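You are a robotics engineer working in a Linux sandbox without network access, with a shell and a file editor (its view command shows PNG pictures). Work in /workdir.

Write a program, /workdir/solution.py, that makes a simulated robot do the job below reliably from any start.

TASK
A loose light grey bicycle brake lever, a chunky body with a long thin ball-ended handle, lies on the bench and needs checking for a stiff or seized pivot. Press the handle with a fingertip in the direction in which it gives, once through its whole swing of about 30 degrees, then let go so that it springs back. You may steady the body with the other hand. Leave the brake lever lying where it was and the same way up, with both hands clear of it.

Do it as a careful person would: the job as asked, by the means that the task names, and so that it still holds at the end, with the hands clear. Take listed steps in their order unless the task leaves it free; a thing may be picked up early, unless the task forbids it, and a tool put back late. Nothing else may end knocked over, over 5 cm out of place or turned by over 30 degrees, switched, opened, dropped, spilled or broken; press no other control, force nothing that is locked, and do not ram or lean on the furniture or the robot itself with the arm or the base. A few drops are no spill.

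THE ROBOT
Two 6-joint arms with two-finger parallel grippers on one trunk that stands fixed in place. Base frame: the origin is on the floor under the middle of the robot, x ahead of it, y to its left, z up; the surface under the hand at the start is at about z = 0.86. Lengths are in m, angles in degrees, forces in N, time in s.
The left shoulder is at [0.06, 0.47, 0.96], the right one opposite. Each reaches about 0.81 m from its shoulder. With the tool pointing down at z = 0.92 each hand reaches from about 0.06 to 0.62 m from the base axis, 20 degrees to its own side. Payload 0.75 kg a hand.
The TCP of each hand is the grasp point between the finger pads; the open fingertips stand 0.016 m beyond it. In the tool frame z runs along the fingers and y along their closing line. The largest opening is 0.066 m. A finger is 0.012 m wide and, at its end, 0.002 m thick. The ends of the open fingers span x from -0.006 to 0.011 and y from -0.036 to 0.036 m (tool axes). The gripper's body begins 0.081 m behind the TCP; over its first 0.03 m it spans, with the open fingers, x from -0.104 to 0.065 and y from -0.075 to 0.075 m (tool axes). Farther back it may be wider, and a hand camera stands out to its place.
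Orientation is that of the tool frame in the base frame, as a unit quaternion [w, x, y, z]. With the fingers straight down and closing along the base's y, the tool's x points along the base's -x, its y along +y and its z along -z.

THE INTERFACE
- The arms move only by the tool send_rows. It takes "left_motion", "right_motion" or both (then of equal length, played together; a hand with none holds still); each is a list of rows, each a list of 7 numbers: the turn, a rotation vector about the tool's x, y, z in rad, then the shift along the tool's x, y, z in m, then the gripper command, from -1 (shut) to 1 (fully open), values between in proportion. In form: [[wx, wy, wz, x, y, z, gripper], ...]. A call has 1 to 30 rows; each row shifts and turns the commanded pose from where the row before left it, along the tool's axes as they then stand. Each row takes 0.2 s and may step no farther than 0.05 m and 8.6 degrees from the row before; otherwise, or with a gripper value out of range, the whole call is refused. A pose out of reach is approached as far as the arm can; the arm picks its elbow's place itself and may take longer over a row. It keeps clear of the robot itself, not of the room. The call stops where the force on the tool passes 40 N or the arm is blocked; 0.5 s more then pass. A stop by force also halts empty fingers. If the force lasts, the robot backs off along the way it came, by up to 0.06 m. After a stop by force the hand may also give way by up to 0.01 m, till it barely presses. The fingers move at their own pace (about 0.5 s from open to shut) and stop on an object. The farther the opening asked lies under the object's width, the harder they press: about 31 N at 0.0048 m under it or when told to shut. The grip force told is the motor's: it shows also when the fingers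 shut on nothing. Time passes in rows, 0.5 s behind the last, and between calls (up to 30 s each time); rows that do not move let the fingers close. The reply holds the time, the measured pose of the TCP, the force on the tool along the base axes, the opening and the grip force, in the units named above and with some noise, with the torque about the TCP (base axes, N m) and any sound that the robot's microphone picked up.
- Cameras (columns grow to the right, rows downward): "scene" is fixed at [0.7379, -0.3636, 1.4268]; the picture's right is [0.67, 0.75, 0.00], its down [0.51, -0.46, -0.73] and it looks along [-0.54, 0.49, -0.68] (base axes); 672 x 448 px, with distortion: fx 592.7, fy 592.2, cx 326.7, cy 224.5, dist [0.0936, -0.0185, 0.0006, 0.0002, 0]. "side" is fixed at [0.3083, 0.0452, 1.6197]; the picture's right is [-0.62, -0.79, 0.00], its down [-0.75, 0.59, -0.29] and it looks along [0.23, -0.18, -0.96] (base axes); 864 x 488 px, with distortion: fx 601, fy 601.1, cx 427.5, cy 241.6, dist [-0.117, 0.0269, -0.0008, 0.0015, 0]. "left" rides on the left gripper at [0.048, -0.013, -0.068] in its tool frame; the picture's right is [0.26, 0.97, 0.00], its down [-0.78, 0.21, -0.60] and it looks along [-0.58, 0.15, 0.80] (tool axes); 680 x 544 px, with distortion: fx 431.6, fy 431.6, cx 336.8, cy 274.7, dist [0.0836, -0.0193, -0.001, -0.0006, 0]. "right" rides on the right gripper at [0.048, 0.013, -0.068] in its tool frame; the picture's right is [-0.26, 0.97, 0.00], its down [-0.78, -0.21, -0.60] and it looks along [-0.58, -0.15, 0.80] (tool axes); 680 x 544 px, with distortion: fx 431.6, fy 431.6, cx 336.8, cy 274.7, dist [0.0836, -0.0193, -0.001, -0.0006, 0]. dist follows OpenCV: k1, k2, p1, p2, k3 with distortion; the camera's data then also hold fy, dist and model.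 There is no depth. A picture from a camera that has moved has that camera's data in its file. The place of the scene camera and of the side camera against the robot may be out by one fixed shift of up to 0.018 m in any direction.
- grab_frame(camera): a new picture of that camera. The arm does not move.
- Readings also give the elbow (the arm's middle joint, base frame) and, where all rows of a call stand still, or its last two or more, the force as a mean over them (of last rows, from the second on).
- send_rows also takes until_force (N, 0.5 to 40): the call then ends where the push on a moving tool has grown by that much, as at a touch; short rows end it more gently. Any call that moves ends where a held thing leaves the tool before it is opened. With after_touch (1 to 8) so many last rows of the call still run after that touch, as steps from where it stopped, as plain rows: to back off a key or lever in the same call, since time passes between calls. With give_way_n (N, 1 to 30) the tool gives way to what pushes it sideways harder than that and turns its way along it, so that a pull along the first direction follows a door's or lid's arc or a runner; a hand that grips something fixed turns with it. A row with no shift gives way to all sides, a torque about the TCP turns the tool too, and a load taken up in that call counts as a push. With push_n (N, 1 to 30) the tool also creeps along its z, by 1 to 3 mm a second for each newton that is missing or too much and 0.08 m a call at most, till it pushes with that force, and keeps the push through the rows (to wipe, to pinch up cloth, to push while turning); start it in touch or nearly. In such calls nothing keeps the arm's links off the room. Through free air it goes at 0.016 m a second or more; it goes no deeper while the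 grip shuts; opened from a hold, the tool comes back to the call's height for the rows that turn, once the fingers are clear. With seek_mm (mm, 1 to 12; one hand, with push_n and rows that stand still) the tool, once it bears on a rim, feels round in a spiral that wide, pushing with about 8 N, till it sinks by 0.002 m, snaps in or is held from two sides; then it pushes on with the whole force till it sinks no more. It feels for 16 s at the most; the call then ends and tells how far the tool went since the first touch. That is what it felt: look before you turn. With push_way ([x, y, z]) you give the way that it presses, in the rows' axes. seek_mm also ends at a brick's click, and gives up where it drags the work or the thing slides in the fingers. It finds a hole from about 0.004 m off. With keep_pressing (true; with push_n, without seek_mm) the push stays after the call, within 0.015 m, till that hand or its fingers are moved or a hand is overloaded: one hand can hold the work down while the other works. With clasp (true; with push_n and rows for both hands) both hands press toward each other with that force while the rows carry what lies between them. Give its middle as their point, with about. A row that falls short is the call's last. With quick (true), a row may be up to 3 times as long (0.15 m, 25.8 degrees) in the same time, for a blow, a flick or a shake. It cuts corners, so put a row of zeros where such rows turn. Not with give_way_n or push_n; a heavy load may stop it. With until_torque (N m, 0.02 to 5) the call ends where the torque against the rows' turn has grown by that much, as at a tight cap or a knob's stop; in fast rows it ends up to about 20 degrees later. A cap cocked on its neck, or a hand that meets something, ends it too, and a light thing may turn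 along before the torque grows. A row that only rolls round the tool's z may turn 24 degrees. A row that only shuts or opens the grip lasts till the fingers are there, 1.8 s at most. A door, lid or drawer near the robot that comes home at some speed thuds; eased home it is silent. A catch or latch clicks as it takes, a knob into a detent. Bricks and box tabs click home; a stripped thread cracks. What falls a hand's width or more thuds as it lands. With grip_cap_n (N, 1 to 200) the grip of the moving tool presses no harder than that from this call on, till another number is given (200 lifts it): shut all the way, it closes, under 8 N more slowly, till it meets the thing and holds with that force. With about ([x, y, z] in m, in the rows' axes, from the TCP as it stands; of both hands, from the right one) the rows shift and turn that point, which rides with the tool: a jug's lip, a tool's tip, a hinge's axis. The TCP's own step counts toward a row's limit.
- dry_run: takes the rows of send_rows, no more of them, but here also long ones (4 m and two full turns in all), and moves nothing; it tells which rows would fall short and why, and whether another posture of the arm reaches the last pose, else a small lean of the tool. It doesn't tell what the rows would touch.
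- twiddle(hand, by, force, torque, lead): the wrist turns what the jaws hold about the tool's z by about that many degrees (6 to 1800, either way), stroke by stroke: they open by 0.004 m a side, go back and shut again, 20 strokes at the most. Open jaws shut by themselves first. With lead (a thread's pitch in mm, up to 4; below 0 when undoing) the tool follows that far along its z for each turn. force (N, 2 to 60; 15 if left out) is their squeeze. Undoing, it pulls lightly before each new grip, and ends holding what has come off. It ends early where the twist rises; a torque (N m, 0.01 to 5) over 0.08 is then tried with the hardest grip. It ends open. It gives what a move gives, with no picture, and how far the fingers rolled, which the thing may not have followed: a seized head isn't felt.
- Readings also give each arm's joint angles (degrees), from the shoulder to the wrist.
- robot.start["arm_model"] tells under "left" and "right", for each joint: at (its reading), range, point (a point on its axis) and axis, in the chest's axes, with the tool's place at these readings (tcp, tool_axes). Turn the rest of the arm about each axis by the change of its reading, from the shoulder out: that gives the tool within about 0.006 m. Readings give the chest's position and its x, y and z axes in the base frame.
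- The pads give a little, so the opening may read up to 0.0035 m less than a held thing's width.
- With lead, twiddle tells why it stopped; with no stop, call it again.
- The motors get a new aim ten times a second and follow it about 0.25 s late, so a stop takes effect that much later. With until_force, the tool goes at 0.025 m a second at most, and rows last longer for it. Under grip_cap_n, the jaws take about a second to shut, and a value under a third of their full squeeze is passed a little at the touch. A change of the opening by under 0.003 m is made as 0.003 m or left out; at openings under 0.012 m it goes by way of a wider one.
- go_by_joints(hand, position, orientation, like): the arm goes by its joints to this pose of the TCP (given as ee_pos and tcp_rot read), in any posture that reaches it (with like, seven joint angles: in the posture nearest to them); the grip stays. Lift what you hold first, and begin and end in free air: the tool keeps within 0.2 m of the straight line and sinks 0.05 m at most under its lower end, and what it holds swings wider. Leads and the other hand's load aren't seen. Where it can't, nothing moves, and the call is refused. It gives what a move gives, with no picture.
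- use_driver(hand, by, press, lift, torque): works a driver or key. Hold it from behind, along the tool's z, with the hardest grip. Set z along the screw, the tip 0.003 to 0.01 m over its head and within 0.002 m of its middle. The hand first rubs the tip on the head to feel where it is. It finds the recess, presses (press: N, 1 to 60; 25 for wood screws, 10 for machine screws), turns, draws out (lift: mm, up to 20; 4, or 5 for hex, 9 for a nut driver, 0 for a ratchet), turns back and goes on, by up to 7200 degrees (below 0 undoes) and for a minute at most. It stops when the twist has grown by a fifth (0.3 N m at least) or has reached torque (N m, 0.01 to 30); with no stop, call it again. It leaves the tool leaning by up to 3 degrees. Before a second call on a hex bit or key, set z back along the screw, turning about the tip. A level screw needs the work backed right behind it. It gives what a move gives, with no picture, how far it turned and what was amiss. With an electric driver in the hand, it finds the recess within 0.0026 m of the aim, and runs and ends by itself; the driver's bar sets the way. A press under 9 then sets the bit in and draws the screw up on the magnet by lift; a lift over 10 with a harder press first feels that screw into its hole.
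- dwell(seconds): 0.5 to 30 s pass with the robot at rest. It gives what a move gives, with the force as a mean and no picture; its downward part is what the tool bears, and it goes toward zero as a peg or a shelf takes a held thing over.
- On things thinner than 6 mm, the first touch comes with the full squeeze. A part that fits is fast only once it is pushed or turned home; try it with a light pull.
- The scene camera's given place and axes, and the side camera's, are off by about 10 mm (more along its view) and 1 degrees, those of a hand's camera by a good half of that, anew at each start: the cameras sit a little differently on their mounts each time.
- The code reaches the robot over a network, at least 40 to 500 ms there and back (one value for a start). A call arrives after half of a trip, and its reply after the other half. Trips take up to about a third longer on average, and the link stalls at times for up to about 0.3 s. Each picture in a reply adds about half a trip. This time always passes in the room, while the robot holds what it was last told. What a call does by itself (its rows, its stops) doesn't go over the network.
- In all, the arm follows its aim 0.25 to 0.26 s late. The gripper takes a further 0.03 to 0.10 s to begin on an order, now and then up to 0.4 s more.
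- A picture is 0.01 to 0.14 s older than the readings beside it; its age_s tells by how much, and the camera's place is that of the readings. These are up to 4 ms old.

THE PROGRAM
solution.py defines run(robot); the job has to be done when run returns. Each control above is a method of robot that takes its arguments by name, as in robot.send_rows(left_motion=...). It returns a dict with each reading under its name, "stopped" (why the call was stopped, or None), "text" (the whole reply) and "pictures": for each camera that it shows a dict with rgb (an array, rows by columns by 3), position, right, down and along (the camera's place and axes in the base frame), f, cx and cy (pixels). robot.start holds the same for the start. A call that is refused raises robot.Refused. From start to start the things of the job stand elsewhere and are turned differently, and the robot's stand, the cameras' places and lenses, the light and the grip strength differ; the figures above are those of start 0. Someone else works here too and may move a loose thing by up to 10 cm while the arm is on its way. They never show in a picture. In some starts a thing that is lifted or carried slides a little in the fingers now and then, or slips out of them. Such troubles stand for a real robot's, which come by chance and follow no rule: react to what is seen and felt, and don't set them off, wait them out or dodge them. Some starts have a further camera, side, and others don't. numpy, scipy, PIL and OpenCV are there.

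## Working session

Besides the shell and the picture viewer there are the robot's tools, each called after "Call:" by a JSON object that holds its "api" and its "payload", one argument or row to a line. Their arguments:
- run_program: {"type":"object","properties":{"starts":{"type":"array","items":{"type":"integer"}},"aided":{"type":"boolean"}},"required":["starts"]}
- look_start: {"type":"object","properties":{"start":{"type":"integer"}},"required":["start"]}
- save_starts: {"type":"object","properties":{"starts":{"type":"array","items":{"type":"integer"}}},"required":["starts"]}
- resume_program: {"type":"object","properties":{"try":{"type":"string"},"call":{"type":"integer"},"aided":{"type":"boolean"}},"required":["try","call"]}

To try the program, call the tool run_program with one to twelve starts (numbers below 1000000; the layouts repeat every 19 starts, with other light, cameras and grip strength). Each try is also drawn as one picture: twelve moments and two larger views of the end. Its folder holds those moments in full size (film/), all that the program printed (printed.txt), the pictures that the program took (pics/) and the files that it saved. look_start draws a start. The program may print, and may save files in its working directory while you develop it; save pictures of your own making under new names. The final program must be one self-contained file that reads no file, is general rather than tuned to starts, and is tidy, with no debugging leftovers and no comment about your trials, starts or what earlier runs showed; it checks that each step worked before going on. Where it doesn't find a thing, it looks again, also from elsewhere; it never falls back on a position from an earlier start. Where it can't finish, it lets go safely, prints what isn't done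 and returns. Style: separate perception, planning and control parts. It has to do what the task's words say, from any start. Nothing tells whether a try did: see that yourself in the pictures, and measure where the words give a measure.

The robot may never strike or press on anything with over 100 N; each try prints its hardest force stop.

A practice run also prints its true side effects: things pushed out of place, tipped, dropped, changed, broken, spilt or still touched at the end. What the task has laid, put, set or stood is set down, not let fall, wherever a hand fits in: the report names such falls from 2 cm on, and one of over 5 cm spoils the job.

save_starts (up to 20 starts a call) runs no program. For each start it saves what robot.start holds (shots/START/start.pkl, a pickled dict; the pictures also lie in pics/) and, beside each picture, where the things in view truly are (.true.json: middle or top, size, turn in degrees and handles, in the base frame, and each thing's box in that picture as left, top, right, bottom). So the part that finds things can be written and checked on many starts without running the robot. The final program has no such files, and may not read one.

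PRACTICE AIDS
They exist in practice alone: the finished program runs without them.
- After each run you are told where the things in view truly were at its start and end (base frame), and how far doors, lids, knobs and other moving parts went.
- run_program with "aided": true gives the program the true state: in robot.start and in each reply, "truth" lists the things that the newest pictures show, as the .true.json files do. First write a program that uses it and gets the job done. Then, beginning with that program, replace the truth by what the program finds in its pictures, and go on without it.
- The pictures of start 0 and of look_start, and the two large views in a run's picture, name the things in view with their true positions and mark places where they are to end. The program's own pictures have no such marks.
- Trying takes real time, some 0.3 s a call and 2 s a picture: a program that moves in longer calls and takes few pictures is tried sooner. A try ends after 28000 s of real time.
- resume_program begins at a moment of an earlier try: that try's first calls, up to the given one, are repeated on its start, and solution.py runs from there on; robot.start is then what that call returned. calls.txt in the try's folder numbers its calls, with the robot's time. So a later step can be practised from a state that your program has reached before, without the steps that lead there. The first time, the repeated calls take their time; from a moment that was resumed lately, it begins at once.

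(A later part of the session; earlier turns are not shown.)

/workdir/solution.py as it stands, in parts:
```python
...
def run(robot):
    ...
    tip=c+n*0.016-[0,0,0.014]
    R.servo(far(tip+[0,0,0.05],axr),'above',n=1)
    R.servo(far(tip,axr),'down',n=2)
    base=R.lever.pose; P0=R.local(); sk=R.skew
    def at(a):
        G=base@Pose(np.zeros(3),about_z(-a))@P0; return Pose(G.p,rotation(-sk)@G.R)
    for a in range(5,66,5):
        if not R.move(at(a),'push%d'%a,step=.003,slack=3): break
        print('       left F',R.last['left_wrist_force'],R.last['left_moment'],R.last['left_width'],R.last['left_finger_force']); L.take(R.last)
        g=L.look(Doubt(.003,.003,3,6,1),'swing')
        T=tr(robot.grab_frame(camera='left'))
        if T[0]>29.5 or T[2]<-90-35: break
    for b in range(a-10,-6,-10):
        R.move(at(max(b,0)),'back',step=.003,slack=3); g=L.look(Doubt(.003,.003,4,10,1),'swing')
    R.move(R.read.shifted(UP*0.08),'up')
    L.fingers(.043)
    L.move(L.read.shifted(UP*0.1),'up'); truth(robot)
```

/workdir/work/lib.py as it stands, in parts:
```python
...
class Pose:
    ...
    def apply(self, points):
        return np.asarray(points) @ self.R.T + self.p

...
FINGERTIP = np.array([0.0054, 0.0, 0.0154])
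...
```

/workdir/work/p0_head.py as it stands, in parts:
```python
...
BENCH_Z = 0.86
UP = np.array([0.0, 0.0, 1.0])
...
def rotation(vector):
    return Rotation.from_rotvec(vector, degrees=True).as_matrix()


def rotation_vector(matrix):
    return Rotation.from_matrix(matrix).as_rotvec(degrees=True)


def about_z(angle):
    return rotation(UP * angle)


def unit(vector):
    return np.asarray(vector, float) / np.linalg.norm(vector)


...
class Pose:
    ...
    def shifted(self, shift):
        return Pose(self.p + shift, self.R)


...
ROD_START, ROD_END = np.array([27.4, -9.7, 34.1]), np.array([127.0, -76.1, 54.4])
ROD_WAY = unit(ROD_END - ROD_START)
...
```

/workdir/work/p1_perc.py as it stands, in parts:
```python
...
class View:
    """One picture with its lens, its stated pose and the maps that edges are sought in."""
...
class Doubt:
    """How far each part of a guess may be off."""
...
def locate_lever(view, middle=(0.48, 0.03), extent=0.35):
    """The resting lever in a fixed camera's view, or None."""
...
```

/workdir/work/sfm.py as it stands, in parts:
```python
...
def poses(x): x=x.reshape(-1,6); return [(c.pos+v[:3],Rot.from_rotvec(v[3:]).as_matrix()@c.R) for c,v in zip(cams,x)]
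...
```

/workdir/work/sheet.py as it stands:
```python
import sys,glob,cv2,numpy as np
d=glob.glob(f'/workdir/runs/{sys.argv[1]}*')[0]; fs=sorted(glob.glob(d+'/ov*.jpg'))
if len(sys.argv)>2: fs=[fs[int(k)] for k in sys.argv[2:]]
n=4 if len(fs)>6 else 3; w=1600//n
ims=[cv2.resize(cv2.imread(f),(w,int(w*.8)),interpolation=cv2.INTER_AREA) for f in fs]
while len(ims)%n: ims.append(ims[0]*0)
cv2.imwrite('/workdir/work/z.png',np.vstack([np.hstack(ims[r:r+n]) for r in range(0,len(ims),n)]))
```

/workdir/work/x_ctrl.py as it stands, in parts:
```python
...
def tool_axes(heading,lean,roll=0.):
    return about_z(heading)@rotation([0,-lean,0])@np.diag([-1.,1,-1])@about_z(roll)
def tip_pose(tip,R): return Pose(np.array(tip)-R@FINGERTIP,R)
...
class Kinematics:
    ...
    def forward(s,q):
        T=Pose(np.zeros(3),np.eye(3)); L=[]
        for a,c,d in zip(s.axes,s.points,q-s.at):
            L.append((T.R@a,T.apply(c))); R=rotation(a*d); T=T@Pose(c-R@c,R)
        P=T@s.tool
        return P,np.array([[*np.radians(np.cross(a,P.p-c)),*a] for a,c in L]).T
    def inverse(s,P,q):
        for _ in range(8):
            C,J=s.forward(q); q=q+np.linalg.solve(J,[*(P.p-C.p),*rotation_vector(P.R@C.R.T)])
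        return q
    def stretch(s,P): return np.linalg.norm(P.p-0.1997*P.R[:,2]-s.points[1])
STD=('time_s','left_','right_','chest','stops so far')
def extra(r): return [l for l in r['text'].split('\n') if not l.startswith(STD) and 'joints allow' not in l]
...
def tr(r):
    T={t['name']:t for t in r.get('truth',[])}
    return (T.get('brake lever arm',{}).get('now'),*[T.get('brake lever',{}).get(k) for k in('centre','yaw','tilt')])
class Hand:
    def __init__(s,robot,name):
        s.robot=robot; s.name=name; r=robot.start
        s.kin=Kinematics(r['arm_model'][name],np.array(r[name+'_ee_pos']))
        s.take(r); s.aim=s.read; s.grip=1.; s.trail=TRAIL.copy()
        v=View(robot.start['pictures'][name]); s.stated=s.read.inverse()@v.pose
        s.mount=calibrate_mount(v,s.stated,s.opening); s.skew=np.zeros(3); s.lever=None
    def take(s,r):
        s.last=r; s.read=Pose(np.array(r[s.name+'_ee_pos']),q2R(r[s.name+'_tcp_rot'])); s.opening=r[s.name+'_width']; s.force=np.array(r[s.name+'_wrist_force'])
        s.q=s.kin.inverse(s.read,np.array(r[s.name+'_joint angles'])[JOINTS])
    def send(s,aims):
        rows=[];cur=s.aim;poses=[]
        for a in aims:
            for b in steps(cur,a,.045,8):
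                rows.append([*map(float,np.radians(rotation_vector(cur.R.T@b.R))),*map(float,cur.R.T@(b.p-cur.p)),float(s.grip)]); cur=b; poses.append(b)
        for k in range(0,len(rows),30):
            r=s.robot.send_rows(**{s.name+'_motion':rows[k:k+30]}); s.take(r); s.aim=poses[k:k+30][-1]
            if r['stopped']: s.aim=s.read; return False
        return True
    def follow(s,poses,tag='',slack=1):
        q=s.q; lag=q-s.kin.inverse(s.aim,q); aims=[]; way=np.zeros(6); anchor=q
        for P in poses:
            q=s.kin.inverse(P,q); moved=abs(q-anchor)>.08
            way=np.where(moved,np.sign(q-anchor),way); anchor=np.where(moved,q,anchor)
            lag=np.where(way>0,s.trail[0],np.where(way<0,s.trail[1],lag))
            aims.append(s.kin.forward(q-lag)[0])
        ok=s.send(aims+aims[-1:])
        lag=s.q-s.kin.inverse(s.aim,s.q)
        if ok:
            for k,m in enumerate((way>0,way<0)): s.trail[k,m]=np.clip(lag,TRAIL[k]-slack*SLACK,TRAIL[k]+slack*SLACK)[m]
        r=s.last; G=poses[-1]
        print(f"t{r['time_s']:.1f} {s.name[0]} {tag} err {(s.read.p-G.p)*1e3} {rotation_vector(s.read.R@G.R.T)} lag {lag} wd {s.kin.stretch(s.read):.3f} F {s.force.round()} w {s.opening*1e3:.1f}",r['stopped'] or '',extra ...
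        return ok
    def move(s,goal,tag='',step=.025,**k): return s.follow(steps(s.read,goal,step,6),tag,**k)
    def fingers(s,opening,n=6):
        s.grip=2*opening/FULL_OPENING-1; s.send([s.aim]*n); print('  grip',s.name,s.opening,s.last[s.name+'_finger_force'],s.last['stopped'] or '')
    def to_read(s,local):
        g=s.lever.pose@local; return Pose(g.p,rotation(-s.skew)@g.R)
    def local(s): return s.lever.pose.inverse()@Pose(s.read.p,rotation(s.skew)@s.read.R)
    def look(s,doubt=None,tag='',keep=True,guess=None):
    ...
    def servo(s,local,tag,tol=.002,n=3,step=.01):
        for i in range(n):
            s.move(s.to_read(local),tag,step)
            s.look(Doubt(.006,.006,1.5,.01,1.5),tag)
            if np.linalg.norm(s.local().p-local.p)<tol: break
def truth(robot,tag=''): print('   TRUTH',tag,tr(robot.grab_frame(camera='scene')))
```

View /workdir/work/z.png

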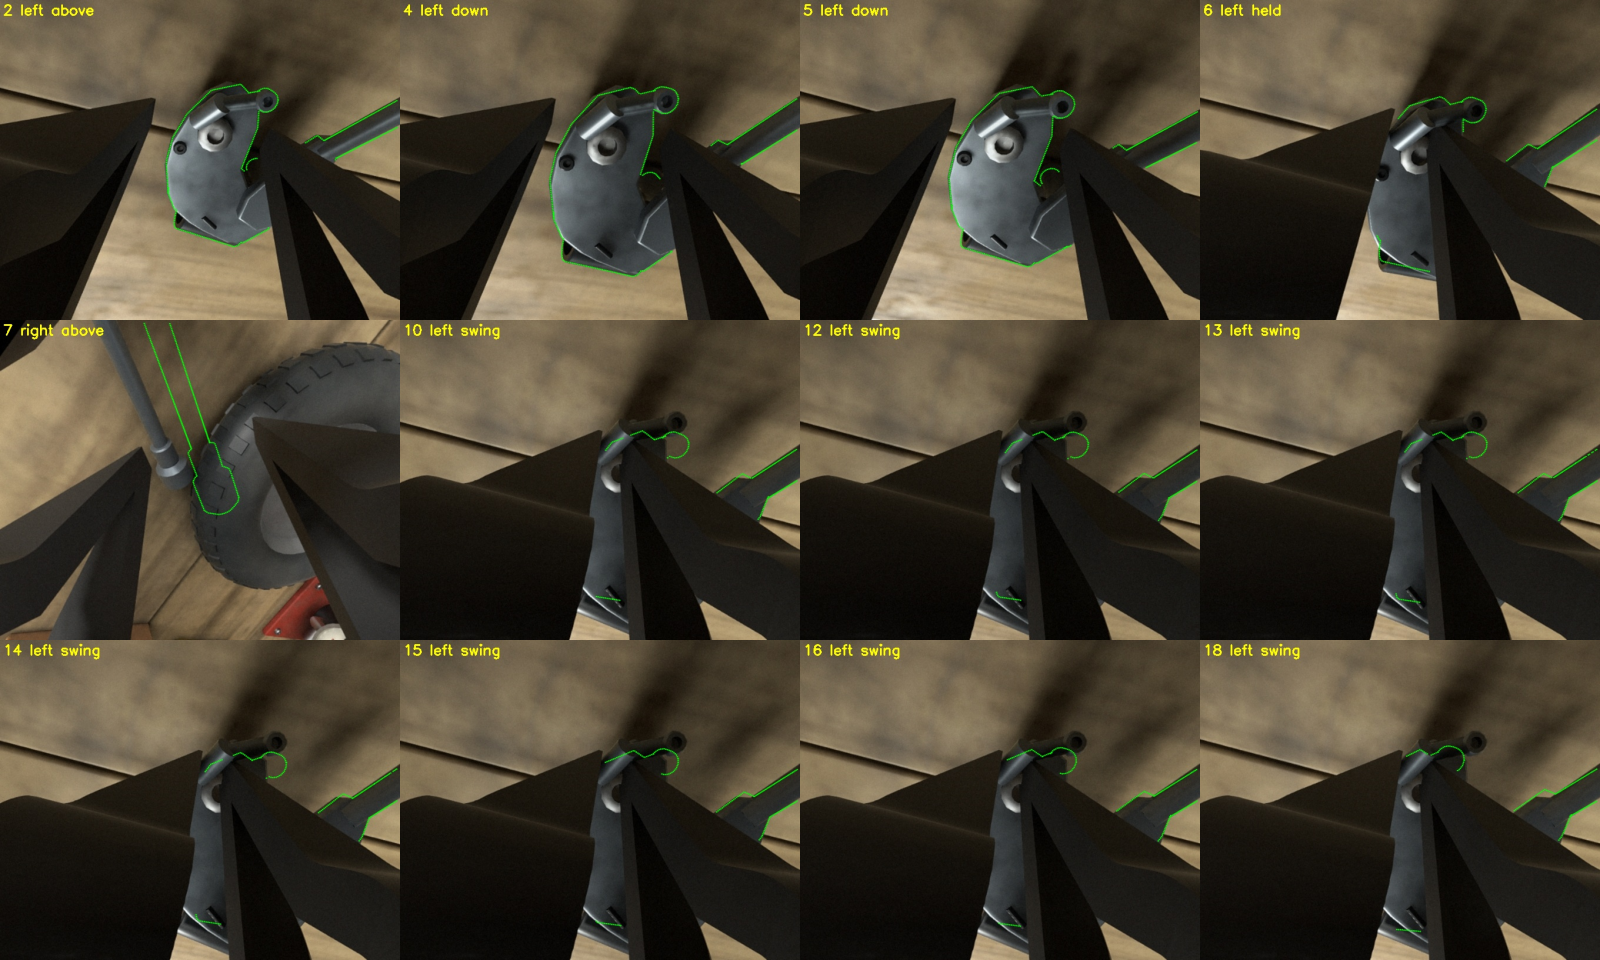

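```bash
cd /workdir/work; python - <<'E'
s=open('x_ctrl.py').read()
s=s.replace("""        for _ in range(8):
            C,J=s.forward(q); q=q+np.linalg.solve(J,[*(P.p-C.p),*rotation_vector(P.R@C.R.T)])
""","""        for _ in range(8):
            C,J=s.forward(q); d=np.linalg.solve(J,[*(P.p-C.p),*rotation_vector(P.R@C.R.T)])
            q=q+d*min(1,8/max(abs(d).max(),1e-9)); q[2]=max(q[2],8)
            if abs(d).max()<.005: break
""")
s=s.replace("lag=q-s.kin.inverse(s.aim,q); aims","lag=np.clip(q-s.kin.inverse(s.aim,q),-4,4); aims")
s=s.replace("s.robot=robot; s.name=name; r=robot.start","s.robot=robot; s.name=name; r=robot.start; HANDS.append(s)")
s=s.replace("LOG=[]","LOG=[];HANDS=[]")
s=s.replace("s.take(r); s.aim=poses[k:k+30][-1]\n            if r['stopped']: s.aim=s.read; return False","""s.aim=poses[k:k+30][-1]
            for h in HANDS: h.take(r)
            if r['stopped']:
                for h in HANDS: h.aim=h.read
                return False""")
s+='''
def axes2(lean_to,lean,y_way):
    z=tool_axes(lean_to,lean)[:,2]; y=about_z(y_way)[:,0]; y=unit(y-UP*(y@z)/z[2]); return np.column_stack([np.cross(y,z),y,z])
'''
open('x_ctrl.py','w').write(s)
E
cat > x6.py <<'E'
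def run(robot):
    L,R=Hand(robot,'left'),Hand(robot,'right')
    lever=locate_lever(View(robot.start['pictures']['scene'])).lever; lever=replace(lever,place=np.array([*lever.place[:2],BENCH_Z]))
    L.lever=R.lever=lever
    n=np.array([.555,.832,0]); c=(ROD_START+78*ROD_WAY)/1e3
    L.move(Pose(np.array([.3,.25,1.05]),tool_axes(-9,30,90)))
    axr=tool_axes(56,22,90)
    R.move(R.to_read(tip_pose([0.0,0.0,0.15],axr)),'view'); R.look()
    R.move(R.to_read(tip_pose([0.07,-0.14,0.15],axr)),'park')
    axr=axes2(85,25,56+180*(axr[:,1]@n<0))
    h=13; axl=tool_axes(h,30,180); g=about_z(h)@[-.0118,.0196,.010]; fw=about_z(h)[:,0]
    L.move(L.to_read(tip_pose(g+[-0.02,0,0.10],tool_axes(-5,30,170))),'view'); L.look()
    L.servo(tip_pose(g-fw*.03+[0,0,0.035],axl),'above',n=2,tol=.0015)
    L.servo(tip_pose(g-fw*.025+[0,0,0.002],axl),'behind',n=2)
    L.servo(tip_pose(g,axl),'in',n=3,tol=.0015)
    L.fingers(0,8); L.look(Doubt(.006,.006,3,.01,1.5),'held')
    print('       left F',L.last['left_wrist_force'],L.last['left_moment'])
    R.fingers(.04,2)
    far=lambda tip,R_:tip_pose(tip-R_[:,1]*np.sign(R_[:,1]@n)*0.02,R_)
    tip=c+n*0.016-[0,0,0.014]
    R.servo(far(tip+[0,0,0.05],axr),'above',n=1)
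    R.servo(far(tip,axr),'down',n=2)
    base=R.lever.pose; P0=R.local(); sk=R.skew
    def at(a):
        G=base@Pose(np.zeros(3),about_z(-a))@P0; return Pose(G.p,rotation(-sk)@G.R)
    for a in range(5,66,5):
        if not R.move(at(a),'push%d'%a,step=.003,slack=3): break
        print('       left F',R.last['left_wrist_force'],R.last['left_moment'],R.last['left_width'],R.last['left_finger_force'],R.last['left_joint angles'])
        g=L.look(Doubt(.003,.003,3,6,1),'swing')
        T=tr(robot.grab_frame(camera='left'))
        if T[0]>29.5 or T[2]<-90-25: break
    for b in range(a-10,-6,-10):
        R.move(at(max(b,0)),'back',step=.003,slack=3); g=L.look(Doubt(.003,.003,4,10,1),'swing')
    R.move(R.read.shifted(UP*0.08),'up')
    L.fingers(.066)
    L.move(L.read.shifted(UP*0.04-fw*.04),'up'); truth(robot)
E
cat p0_head.py p1_perc.py x_ctrl.py x6.py > ../solution.py
```

```text
(no output)
```

Call:
{"api": "run_program", "payload": {
  "starts": [4],
  "aided": true
}}

```text
start 4: the program ran to its end; ended at 82 s after 81 calls; force stops 0; side effects: none; picture: runs/009_start4/film.png
truly, at the start (base frame, m): brake lever arm middle [0.449, -0.058, 0.903], turned to -0.0 degrees (shut 0.0, open 30.0); brake lever middle [0.38, 0.0, 0.882], turned -90.0 degrees; spanner middle [0.53, 0.17, 0.864], turned -96.0 degrees; hex key middle [0.61, 0.21, 0.862], turned -110.0 degrees; scooter wheel middle [0.61, -0.05, 0.885], turned 180.0 degrees; hub nut middle [0.67, 0.095, 0.944], turned 180.0 degrees; nut middle [0.59, 0.27, 0.864], turned -140.0 degrees; sanding block middle [0.54, -0.28, 0.875], turned -170.0 degrees; wheel hub middle [0.67, 0.095, 0.909], turned 180.0 degrees; nut middle [0.59, 0.305, 0.864], turned -160.0 degrees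; nut middle [0.59, 0.34, 0.864], turned 180.0 degrees; cross screwdriver middle [0.51, 0.41, 0.875], turned -85.0 degrees; right bench drawer middle [0.424, -0.3, 0.723], slid to 0.0 (shut 0.0, open 0.34); grease tin middle [0.67, 0.31, 0.874], turned 180.0 degrees
truly, at the end (base frame, m): brake lever arm middle [0.466, -0.03, 0.908], turned to -0.0 degrees (shut 0.0, open 30.0); brake lever middle [0.385, 0.009, 0.883], turned -76.0 degrees; scooter wheel middle [0.61, -0.05, 0.885], turned 180.0 degrees; sanding block middle [0.54, -0.28, 0.875], turned -170.0 degrees; hub nut middle [0.67, 0.095, 0.944], turned 180.0 degrees; wheel hub middle [0.67, 0.095, 0.909], turned 180.0 degrees; spanner middle [0.53, 0.17, 0.864], turned -96.0 degrees; sponge middle [0.68, -0.29, 0.876]; hex key middle [0.61, 0.21, 0.862], turned -110.0 degrees; right bench drawer middle [0.424, -0.3, 0.723], slid to 0.0 (shut 0.0, open 0.34); pump chuck middle [0.806, 0.07, 0.875], turned -180.0 degrees; nut middle [0.59, 0.27, 0.864], turned -140.0 degrees; nut middle [0.59, 0.305, 0.864], turned -160.0 degrees; pump hose middle [0.886, 0.003, 0.867]; grease tin middle [0.67, 0.31, 0.874], turned 180.0 degrees; nut middle [0.59, 0.34, 0.864], turned 180.0 degrees
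truly, parts that move: brake lever arm turns from 0 (shut) to 30 (open) degrees: -0 at the start, -0 to 30 on the way, -0 at the end; right bench drawer slides from 0 (shut) to 340 (open) mm: 0 at the start, 0 to 0 on the way, 0 at the end; gauge needle turns from 0 (shut) to 240 (open) degrees: -0 at the start, -0 to -0 on the way, -0 at the end
(25.6, [0.357, -0.015, 0.892], -98.0, 14)
t61.6 r push60 err [ 2.1 -0.7  1.2] [ 0.4 -0.2 -0.2] lag [-1.5  0.6 -1.4 -0.5 -0.8 -1. ] wd 0.396 F [23. 12.  1.] w 42.2  
       left F [-7.3, -5.2, -2.9] [0.33, 0.05, -1.65] 0.0552 29.4 [69.4, 43.3, 0.0, 62.5, -28.3, 73.9, -93.2]
     look24 l swing [364.4 -21.  859.3] yaw -0.5 sw 29.9+-0.3 skew [-8.8  8.7  4.6] q 0.89 0.98 n283 tip [-18.1  13.9   6. ] T (30.0, [0.357, -0.015, 0.892], -98.0, 14)
t64.1 r back err [0.6 1.7 9. ] [ 0.3 -0.9  0.6] lag [ 0.4 -1.2 -0.4 -0.4 -0.4 -0.3] wd 0.408 F [-5. -4.  4.] w 41.2  
     look25 l swing [364.5 -21.4 859.2] yaw -0.3 sw 19.8+-0.4 skew [-9.3  9.   4.6] q 0.88 0.73 n259 tip [-18.1  13.9   6.2] T (18.7, [0.357, -0.015, 0.892], -98.0, 15)
t66.7 r back err [-3.   1.3 -1.5] [0.1 0.2 0.3] lag [ 0.7 -1.2 -0.   0.1 -1.  -0.7] wd 0.423 F [-8. -2.  3.] w 41.2  
     look26 l swing [366.6 -20.5 859.5] yaw -0.8 sw 12.1+-0.4 skew [-7.4  0.4  4. ] q 0.73 0.77 n263 tip [-16.   15.    7.3] T (13.7, [0.36, -0.014, 0.887], -100.0, 5)
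t69.3 r back err [-4.5  1.2 -4.3] [-0.3  1.1 -0. ] lag [ 1.  -0.9  0.   0.5 -0.4 -0.5] wd 0.446 F [-10.  -3.   1.] w 40.9  
     look27 l swing [371.5 -18.  863.2] yaw -1.3 sw 8.9+-0.3 skew [-6.  -6.4  3.3] q 0.69 0.99 n283 tip [-15.4  14.8   5.9] T (8.3, [0.365, -0.011, 0.886], -99.0, 5)
t71.9 r back err [-3.1  0.4 -4.1] [-0.3  0.7  0.3] lag [ 1.1 -0.5  0.1  0.8 -0.  -0.7] wd 0.471 F [-17.  -5.  -1.] w 40.6  
     look28 l swing [377.4 -14.9 864.4] yaw -0.7 sw 3.0+-0.3 skew [-3.3 -8.3  2.7] q 0.74 1.00 n302 tip [-14.8  15.2   6.5] T (2.8, [0.371, -0.008, 0.887], -97.0, 6)
t74.5 r back err [ 1.3 -2.9 -1.4] [-0.4  0.1 -0.5] lag [ 0.9 -0.5  0.2  0.4  0.1 -0.2] wd 0.500 F [-21. -10.  -1.] w 40.0  
     look29 l swing [384.5 -10.8 865.7] yaw 1.0 sw -0.2+-0.2 skew [  1.3 -10.3   1.8] q 0.85 0.99 n326 tip [-13.3  16.4   7.6] T (-0.0, [0.378, -0.003, 0.887], -94.0, 8)
t77.1 r back err [ 5.  -6.  -1.8] [-0.2  0.2 -1.3] lag [ 0.2 -0.4  0.3  0.2 -0.   0.5] wd 0.529 F [-20. -12.  -1.] w 40.0  
     look30 l swing [388.3  -8.9 867.5] yaw 5.2 sw 0.1+-0.3 skew [  5.6 -10.8   0.9] q 0.80 1.00 n280 tip [-15.1  16.9   6.8] T (-0.0, [0.38, -0.001, 0.889], -89.0, 10)
t78.9 r up err [ -0.5   2.2 -15.4] [-0.4  1.8 -0.8] lag [ 0.2  2.2  0.3  0.1 -0.2 -0.2] wd 0.554 F [ -3.  -1. -10.] w 40.0  
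  grip left 0.066 0.1 
t82.3 l up err [-0.7  0.9 -0.3] [ 0.   0.  -0.1] lag [-0.1  1.3  1.  -0.3 -0.3  0. ] wd 0.549 F [ 0.  3. -8.] w 66.0  
   TRUTH  (-0.0, [0.385, 0.009, 0.883], -76.0, 3)
```

```bash
cd /workdir/work; sed -n 4,70p ../runs/009_start4/printed.txt | cut -c1-175; python sheet.py 009
```

```text
t11.8 r park err [ 0.7 -1.2 -1.2] [ 0.3  0.1 -0.1] lag [-0.1  1.7 -0.3  0.3  0.2 -0.1] wd 0.496 F [16. 12.  4.] w 66.0  
t15.3 l view err [0.1 1.  1.6] [ 0.3 -0.5 -0.4] lag [-0.  -0.9  0.8 -0.3  0.   0.2] wd 0.532 F [-7. 21. -5.] w 66.0  
     look1 l  [381.2  -3.5 851.9] yaw 6.0 sw 0.0+-0.0 skew [1.  0.3 2.4] q 0.93 1.00 n232 tip [-46.2   2.5 119.8] T (-0.0, [0.38, 0.0, 0.882], -90.0, 0)
t18.9 l above err [ 1.2 -0.5  0.5] [-0.   0.   0.2] lag [-0.1 -0.6  0.3 -0.1  0.3 -0.2] wd 0.540 F [-6. 23. -3.] w 66.0  
     look2 l above [386.4  -4.3 853.4] yaw 6.2 sw 0.0+-0.0 skew [-0.3 -0.4  2.3] q 0.92 1.00 n191 tip [-48.9  10.4  44.1] T (-0.0, [0.38, 0.0, 0.882], -90.0, 0)
t20.1 l above err [ 0.3 -0.1 -0.1] [-0.2  0.1 -0.2] lag [ 0.1 -0.8  0.6 -0.1 -0.1  0. ] wd 0.546 F [-8. 23. -2.] w 66.0  
     look3 l above [386.6  -5.3 853.8] yaw 6.3 sw 0.0+-0.0 skew [-0.6 -0.5  2.2] q 0.90 0.98 n209 tip [-44.9  10.5  44.4] T (-0.0, [0.38, 0.0, 0.882], -90.0, 0)
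t21.8 l behind err [ 0.  -1.6 -0.9] [-0.4  0.1  0.1] lag [ 0.1 -0.6 -0.4  0.1  0.1 -0. ] wd 0.543 F [ 1. -6.  6.] w 66.0  
     look4 l behind [388.1  -4.3 856.4] yaw 6.1 sw 0.0+-0.0 skew [-2.1 -3.4  2.3] q 0.92 1.00 n223 tip [-41.6   8.    8.9] T (-0.0, [0.38, 0.0, 0.882], -90.0, 0)
t23.0 l behind err [ 0.2 -0.4 -0.4] [-0.1 -0.4  0.1] lag [ 0.2 -0.6  0.7 -0.5 -0.3  0.6] wd 0.550 F [-10.  23.  -1.] w 66.0  
     look5 l behind [387.9  -5.2 856.3] yaw 6.2 sw 0.0+-0.0 skew [-2.1 -2.9  2.3] q 0.90 1.00 n232 tip [-39.8  11.4  11.8] T (-0.0, [0.38, 0.0, 0.882], -90.0, 0)
t24.6 l in err [ 0.  -0.   2.8] [ 0.2 -0.1  0. ] lag [ 0.3 -0.6  0.2  0.   0.7  0.4] wd 0.552 F [-10.  19.   0.] w 66.0  
     look6 l in [388.4  -7.3 856.1] yaw 6.1 sw 0.0+-0.0 skew [ 0.7 -2.6  2.4] q 0.88 0.99 n353 tip [-16.2  19.1  13.1] T (-0.0, [0.38, 0.0, 0.882], -90.0, 0)
t25.8 l in err [ 0.1  0.9 -6.2] [0.6 0.5 0. ] lag [ 0.2  1.4 -0.7 -0.3  0.9 -0.3] wd 0.545 F [  9. -23.  -0.] w 65.7  
     look7 l in [388.4  -7.3 855.5] yaw 6.0 sw -0.0+-0.0 skew [-0.1 -2.2  2.5] q 0.87 0.92 n327 tip [-15.9  17.3   4.2] T (-0.0, [0.38, 0.0, 0.882], -90.0, 0)
t27.0 l in err [-0.4  2.1 -2.4] [0.4 0.2 0.4] lag [-0.2  1.6  0.4  0.  -0.  -0.1] wd 0.545 F [ 4. -8. -5.] w 66.0  
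     look8 l in [388.3  -7.3 855.9] yaw 6.1 sw -0.0+-0.0 skew [ 0.3 -2.2  2.4] q 0.87 0.86 n326 tip [-16.1  18.9   7.2] T (-0.0, [0.38, 0.0, 0.882], -90.0, 0)
  grip left 0.0527 28.9 
     look9 l held [388.2  -4.3 857.2] yaw 7.6 sw -0.0+-0.0 skew [ 0.8 -1.8  1.9] q 0.90 1.00 n303 tip [-16.1  15.8   8.3] T (-0.0, [0.379, 0.003, 0.884], -88.0, 1)
       left F [1.1, -0.9, -0.9] [-0.21, 0.03, -0.13]
  grip right 0.04 0.1 
t34.2 r above err [-1.8  1.5  1.3] [-0.2 -0.1  0.3] lag [-0.  -0.1 -0.1 -0.1  0.3  0.1] wd 0.541 F [-20. -16.  -5.] w 40.0  
     look10 r above [376.4 -20.  862.7] yaw 4.8 sw 0.0+-0.0 skew [ 2.   3.3 -0.7] q 0.00 0.81 n237 tip [ 90.1 -51.6  71.3] T (-0.0, [0.379, 0.002, 0.885], -88.0, 1)
t36.2 r down err [-1.8  2.7  3.2] [ 0.3 -0.5  0.3] lag [ 0.3 -0.5 -0.1 -0.1 -0.1  0.1] wd 0.529 F [4. 3. 6.] w 40.0  
     look11 r down [376.4 -20.3 864. ] yaw 4.7 sw 0.0+-0.0 skew [ 2.8  3.9 -0.7] q 0.00 0.74 n303 tip [ 88.4 -50.9  27.7] T (-0.0, [0.379, 0.002, 0.886], -88.0, 1)
t37.4 r down err [ 1.2 -1.2 -2.4] [-0.   0.3 -0.4] lag [ 0.1 -0.3 -0.1  0.3  0.2 -0.4] wd 0.530 F [-7. -6.  2.] w 40.0  
     look12 r down [376.2 -20.9 864.3] yaw 4.5 sw 0.0+-0.0 skew [ 3.3  4.2 -0.5] q 0.00 0.72 n294 tip [ 91.4 -54.6  23. ] T (-0.0, [0.379, 0.002, 0.886], -88.0, 1)
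t39.2 r push5 err [-1.3  1.9 -1.4] [-0.2  0.3  0. ] lag [ 0.2  2.  -0.4  0.3  0.2 -0.1] wd 0.516 F [18. 16. -2.] w 40.6  
       left F [0.8, -5.6, -5.0] [0.33, 0.05, -0.33] 0.0527 28.6 [67.7, 43.5, 0.0, 62.4, -29.3, 74.0, -89.2]
     look13 l swing [383.   -9.2 860.1] yaw 6.5 sw 0.6+-0.3 skew [ 0.7 -2.1  2.5] q 0.89 0.97 n296 tip [-16.   15.9   7.8] T (0.5, [0.374, -0.002, 0.886], -90.0, 1)
t41.1 r push10 err [-0.1  1.1  2.3] [ 0.2 -0.2  0.5] lag [ 0.3  1.9 -0.6  0.5  0.3 -0.6] wd 0.501 F [20. 18. -2.] w 40.6  
       left F [-0.8, -6.5, -4.9] [0.42, 0.06, -0.41] 0.0527 28.9 [67.9, 43.4, 0.0, 62.4, -29.3, 73.9, -89.6]
     look14 l swing [382.  -10.  860.8] yaw 6.0 sw 3.7+-0.3 skew [ 1.  -2.2  2.6] q 0.85 1.00 n290 tip [-16.2  15.7   7.7] T (3.8, [0.373, -0.003, 0.887], -90.0, 1)
t43.1 r push15 err [0.7 1.9 2.3] [ 0.2 -0.4  0.3] lag [ 0.4  1.8 -0.9  0.6  0.3 -0.8] wd 0.487 F [19. 18. -0.] w 40.9  
       left F [-0.3, -7.0, -4.2] [0.59, 0.1, -0.57] 0.0527 29.5 [68.0, 43.4, 0.0, 62.3, -29.3, 73.9, -90.2]
     look15 l swing [380.8 -11.6 861.3] yaw 5.6 sw 6.9+-0.3 skew [ 0.9 -2.3  2.8] q 0.87 1.00 n297 tip [-15.9  15.9   7.5] T (6.9, [0.373, -0.004, 0.887], -91.0, 0)
t45.2 r push20 err [-0.3  1.   2.1] [ 0.4 -0.5 -0.1] lag [ 0.5  1.4 -0.5  0.6 -0.4 -0.7] wd 0.470 F [18. 19.  0.] w 40.9  
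       left F [-0.8, -8.7, -4.7] [0.69, 0.1, -0.75] 0.0527 28.9 [68.2, 43.4, 0.0, 62.3, -29.2, 73.8, -90.8]
     look16 l swing [379.3 -13.1 861.4] yaw 4.9 sw 10.5+-0.3 skew [ 0.5 -2.5  3. ] q 0.89 1.00 n306 tip [-16.4  15.7   7.9] T (10.6, [0.371, -0.006, 0.888], -92.0, 0)
t47.1 r push25 err [1.  1.4 2.3] [-0.1 -0.   0.3] lag [ 0.5  1.5 -1.2  0.6  0.2 -0.9] wd 0.461 F [19. 18.  0.] w 40.9  
       left F [0.3, -10.8, -4.8] [0.74, 0.06, -0.87] 0.0527 28.9 [68.4, 43.3, 0.0, 62.3, -29.2, 73.7, -91.2]
     look17 l swing [377.4 -14.8 861.6] yaw 4.5 sw 13.4+-0.2 skew [ 0.3 -2.5  3.1] q 0.88 1.00 n308 tip [-16.   15.9   7.8] T (13.4, [0.369, -0.008, 0.888], -93.0, 0)
t49.1 r push30 err [ 0.7 -0.8  1.8] [ 0.4 -0.4 -0.1] lag [ 0.4  1.2 -0.8  0.7 -0.4 -1. ] wd 0.445 F [18. 20.  1.] w 41.2  
       left F [-1.6, -11.6, -5.1] [0.84, 0.06, -0.98] 0.0527 29.0 [68.6, 43.3, 0.0, 62.3, -29.1, 73.7, -91.8]
     look18 l swing [375.3 -16.4 861.5] yaw 3.9 sw 17.2+-0.2 skew [ 0.  -2.7  3.4] q 0.88 1.00 n308 tip [-16.5  15.9   7.9] T (17.2, [0.367, -0.009, 0.888], -93.0, 1)
t51.1 r push35 err [ 1.8 -0.8  1.3] [ 0.  -0.1  0. ] lag [ 0.2  1.1 -1.   0.7 -0.3 -1.3] wd 0.435 F [20. 17.  1.] w 41.2  
       left F [-3.1, -10.8, -3.4] [0.68, -0.04, -1.14] 0.0527 28.9 [68.9, 43.3, 0.0, 62.3, -28.9, 73.7, -92.1]
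     look19 l swing [372.5 -17.9 861.7] yaw 3.6 sw 19.9+-0.2 skew [-0.4 -2.9  3.6] q 0.87 1.00 n301 tip [-16.2  15.6   7.6] T (20.0, [0.365, -0.011, 0.888], -94.0, 1)
t53.0 r push40 err [ 2.7 -1.7  1.7] [-0.3 -0.2 -0.1] lag [-0.1  1.1 -1.4  0.3  0.2 -1.3] wd 0.425 F [20. 18.  0.] w 41.5  
       left F [-4.4, -10.5, -5.0] [0.61, -0.13, -1.34] 0.053 29.1 [69.1, 43.3, 0.0, 62.3, -28.8, 73.6, -92.3]
     look20 l swing [370.7 -19.5 861.4] yaw 2.9 sw 22.4+-0.2 skew [-1.  -1.9  3.8] q 0.86 0.98 n298 tip [-17.   15.6   7.3] T (22.4, [0.363, -0.013, 0.888], -95.0, 2)
t55.1 r push45 err [ 3.3 -2.4  0.6] [ 0.4 -0.6 -0.4] lag [-0.5  0.9 -0.9 -0.1 -0.7 -1. ] wd 0.413 F [22. 17.  2.] w 41.8  
       left F [-5.6, -9.2, -4.5] [0.43, -0.18, -1.56] 0.053 29.2 [69.3, 43.3, 0.0, 62.4, -28.6, 73.6, -92.7]
     look21 l swing [368.4 -20.3 860.9] yaw 2.4 sw 25.7+-0.3 skew [-1.8 -1.5  3.9] q 0.85 0.97 n288 tip [-16.8  15.1   7.7] T (25.8, [0.361, -0.014, 0.888], -95.0, 3)
t57.3 r push50 err [ 6.8 -1.7  2.5] [ 0.6 -0.7 -0.5] lag [-1.3  0.9 -1.2 -0.3 -0.5 -1.1] wd 0.408 F [20. 11. -0.] w 41.8  
       left F [-5.9, -7.5, -5.4] [0.14, -0.27, -1.69] 0.0533 29.5 [69.3, 43.3, 0.0, 62.4, -28.4, 73.7, -92.7]
     look22 l swing [367.5 -20.3 860.2] yaw 2.2 sw 26.9+-0.3 skew [-4.4  3.   4.1] q 0.88 0.99 n292 tip [-18.2  14.8   6.3] T (27.2, [0.359, -0.014, 0.89], -95.0, 8)
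t59.6 r push55 err [1.  1.4 3.6] [ 0.3 -0.4  0.1] lag [-1.2  0.7 -1.5 -0.4 -0.4 -1.1] wd 0.402 F [21. 14.  1.] w 41.8  ['heard: thud']
       left F [-6.7, -6.7, -4.0] [0.37, 0.14, -1.45] 0.0552 28.7 [69.4, 43.3, 0.0, 62.5, -28.3, 73.9, -92.9]
     look23 l swing [364.8 -20.9 859. ] yaw -0.4 sw 25.1+-0.4 skew [-8.1  8.5  4.6] q 0.86 0.95 n277 tip [-18.   14.2   6.3] T (25.6, [0.357, -0.015, 0.892], -98.0, 14)
t61.6 r push60 err [ 2.1 -0.7  1.2] [ 0.4 -0.2 -0.2] lag [-1.5  0.6 -1.4 -0.5 -0.8 -1. ] wd 0.396 F [23. 12.  1.] w 42.2  
       left F [-7.3, -5.2, -2.9] [0.33, 0.05, -1.65] 0.0552 29.4 [69.4, 43.3, 0.0, 62.5, -28.3, 73.9, -93.2]
     look24 l swing [364.4 -21.  859.3] yaw -0.5 sw 29.9+-0.3 skew [-8.8  8.7  4.6] q 0.89 0.98 n283 tip [-18.1  13.9   6. ] T (30.0, [0.357, -0.015, 0.892], -98.0, 14)
t64.1 r back err [0.6 1.7 9. ] [ 0.3 -0.9  0.6] lag [ 0.4 -1.2 -0.4 -0.4 -0.4 -0.3] wd 0.408 F [-5. -4.  4.] w 41.2  
     look25 l swing [364.5 -21.4 859.2] yaw -0.3 sw 19.8+-0.4 skew [-9.3  9.   4.6] q 0.88 0.73 n259 tip [-18.1  13.9   6.2] T (18.7, [0.357, -0.015, 0.892], -98.0, 15)
t66.7 r back err [-3.   1.3 -1.5] [0.1 0.2 0.3] lag [ 0.7 -1.2 -0.   0.1 -1.  -0.7] wd 0.423 F [-8. -2.  3.] w 41.2  
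     look26 l swing [366.6 -20.5 859.5] yaw -0.8 sw 12.1+-0.4 skew [-7.4  0.4  4. ] q 0.73 0.77 n263 tip [-16.   15.    7.3] T (13.7, [0.36, -0.014, 0.887], -100.0, 5)
```

```bash
cd /workdir/work; python sheet.py 009 5 6 8 9 10 12 15 18 21 22 23 30
```

```text
(no output)
```

View /workdir/work/z.png

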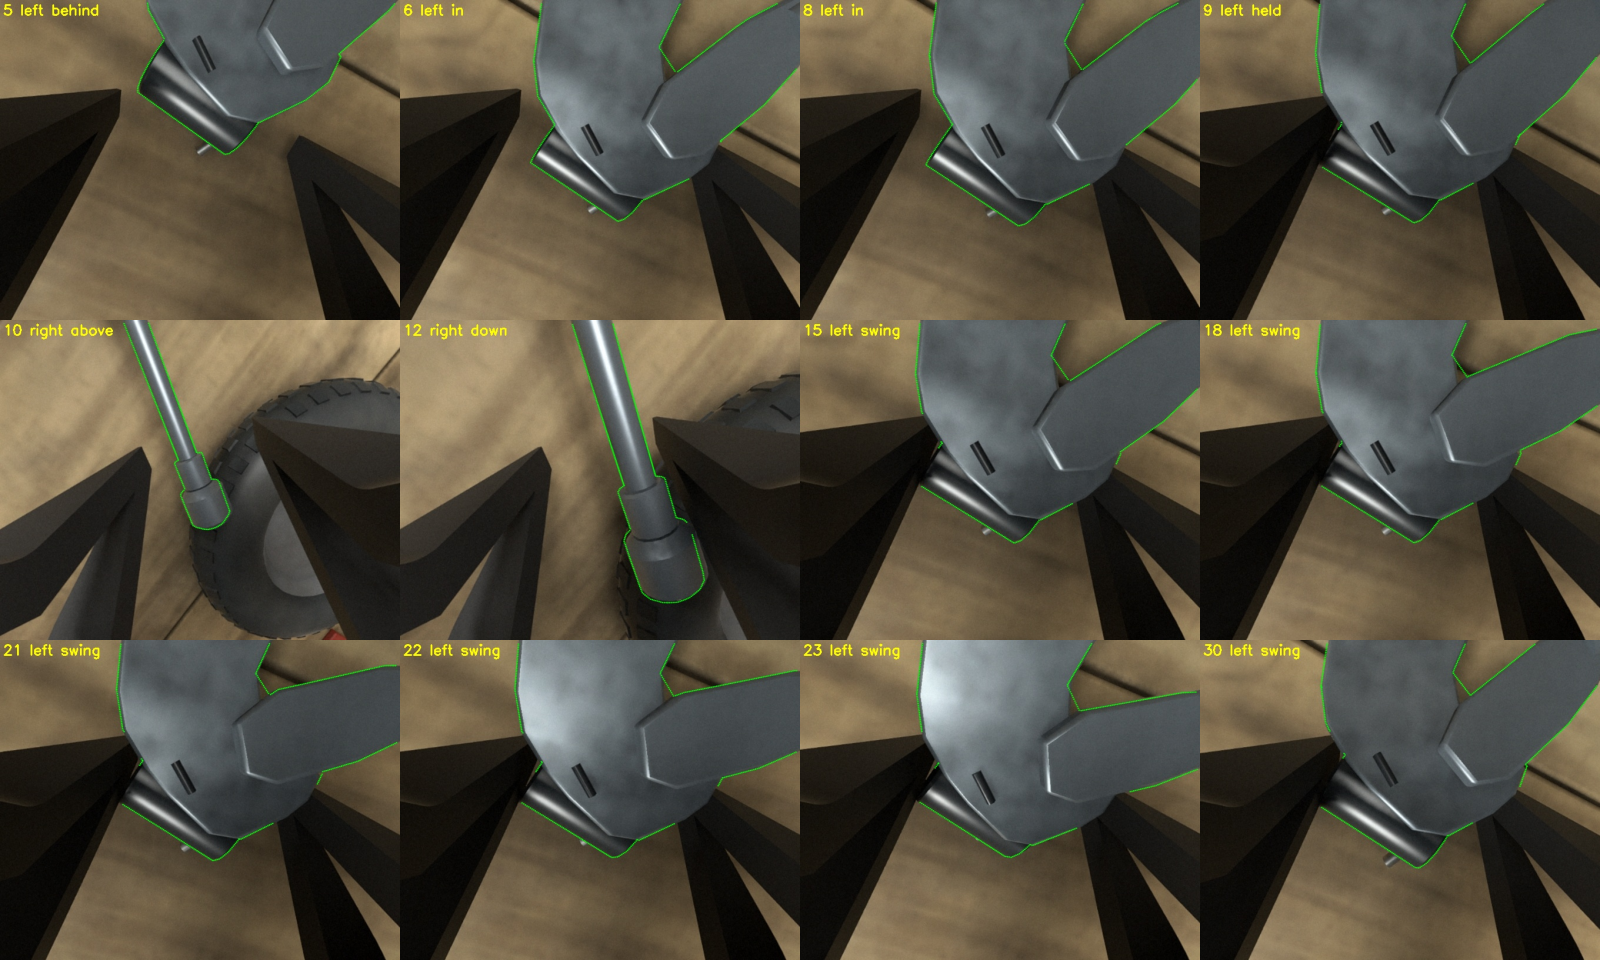

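View /workdir/runs/009_start4/film.png

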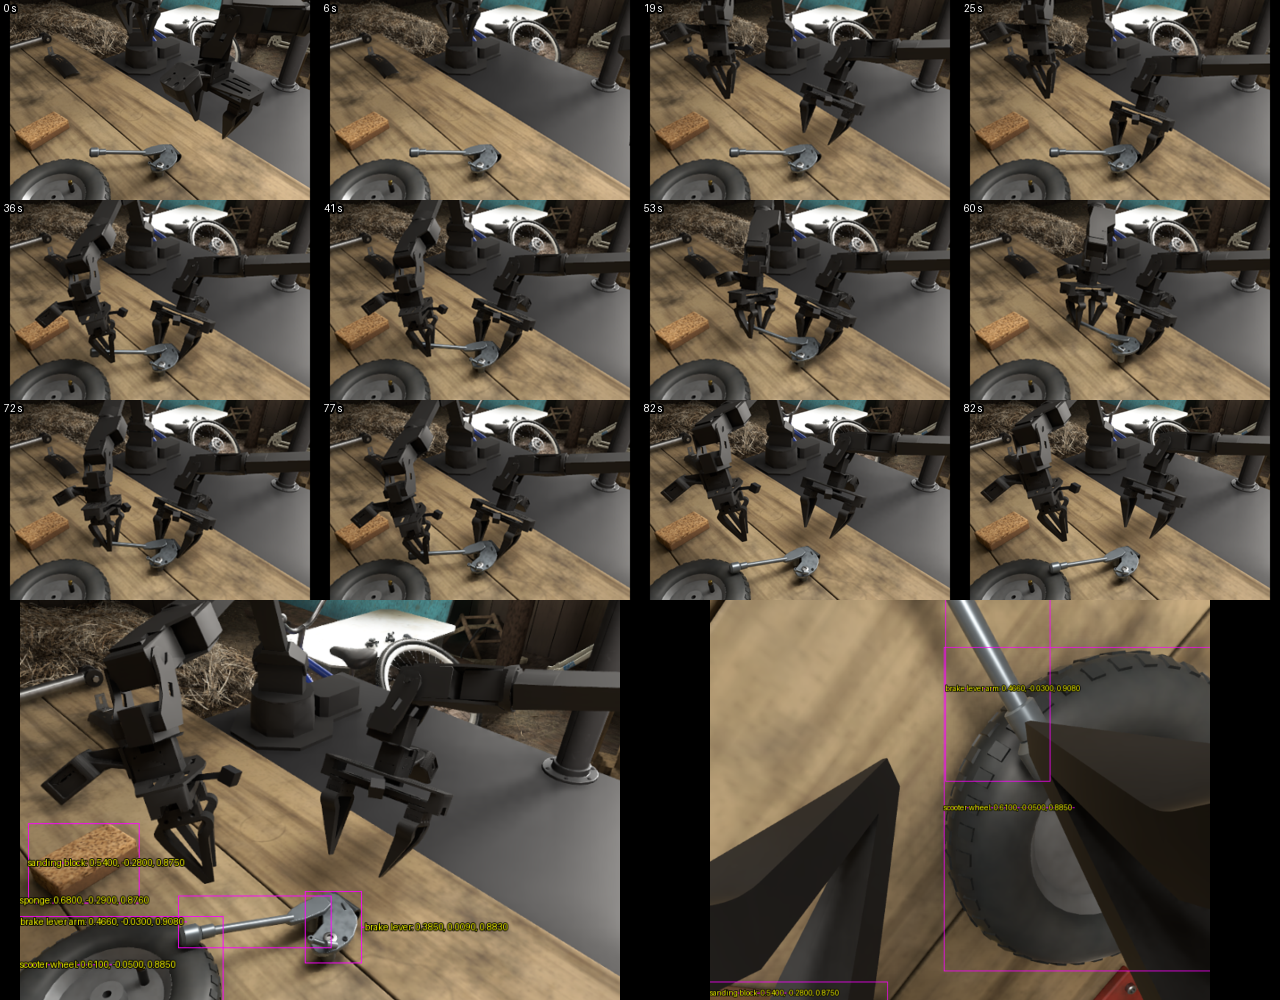

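```bash
cd /workdir/work; cat > clr.py <<'E'
from lib import *
from scipy.spatial import cKDTree
def axes(heading,lean,closing):
    z=about_z(heading)@rotation([0,-lean,0])@-UP; y=about_z(closing)[:,0]; y=unit(y-UP*(y@z)/z[2]); return np.column_stack([np.cross(y,z),y,z])
def box(a,b):
    return np.stack(np.meshgrid(*[np.linspace(l,h,max(2,int((h-l)/6)+1)) for l,h in zip(a,b)]),-1).reshape(-1,3)/1e3
parts={'slider':box((-30,-75,-115),(30,75,-70)),'cam':box((30,-25,-85),(62,25,-55)),'brk':box((-104,-25,-135),(-30,25,-81)),'wrist':box((-35,-35,-240),(35,35,-115)),'fing':box((-13,-45,-70),(19,45,-20))}
def tip_pose(tip,R): return Pose(np.array(tip)-R@FINGERTIP,R)
L=tip_pose(about_z(13)@[-.0118,.0196,.010],axes(13,30,-77))
for s in (80,94):
  for hd in (56,66,76,86):
    for lean in (25,32):
      out=[]
      for rot in (30,38):
        R=axes(hd,lean,56); c=(ROD_START+s*ROD_WAY)/1e3
        P=Pose(np.zeros(3),about_z(-rot))@Pose(c-R@[.0054,.0145,-.0016],R)
        best=min((cKDTree(L.apply(a)).query(P.apply(b))[0].min(),ka,kb) for ka,a in parts.items() for kb,b in parts.items())
        out.append(f'{best[0]*1e3:.0f} {best[1]}-{best[2]}')
      print(s,hd,lean,out,'overhang %.0f'%np.degrees(np.arcsin(R[2,1])))
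E
python clr.py
```

```text
80 56 25 ['4 slider-cam', '2 slider-cam'] overhang 25
80 56 32 ['5 slider-cam', '2 slider-cam'] overhang 32
80 66 25 ['9 slider-cam', '3 slider-cam'] overhang 25
80 66 32 ['10 slider-cam', '4 slider-cam'] overhang 32
80 76 25 ['13 slider-cam', '7 slider-cam'] overhang 24
80 76 32 ['16 slider-cam', '9 slider-cam'] overhang 30
80 86 25 ['17 slider-cam', '11 slider-cam'] overhang 22
80 86 32 ['20 slider-cam', '15 slider-cam'] overhang 28
94 56 25 ['18 slider-cam', '12 slider-cam'] overhang 25
94 56 32 ['18 slider-cam', '12 slider-cam'] overhang 32
94 66 25 ['22 slider-cam', '17 slider-cam'] overhang 25
94 66 32 ['24 slider-cam', '18 slider-cam'] overhang 32
94 76 25 ['26 slider-cam', '20 slider-cam'] overhang 24
94 76 32 ['29 slider-cam', '23 slider-cam'] overhang 30
94 86 25 ['30 slider-cam', '25 slider-cam'] overhang 22
94 86 32 ['34 slider-cam', '28 slider-cam'] overhang 28
```

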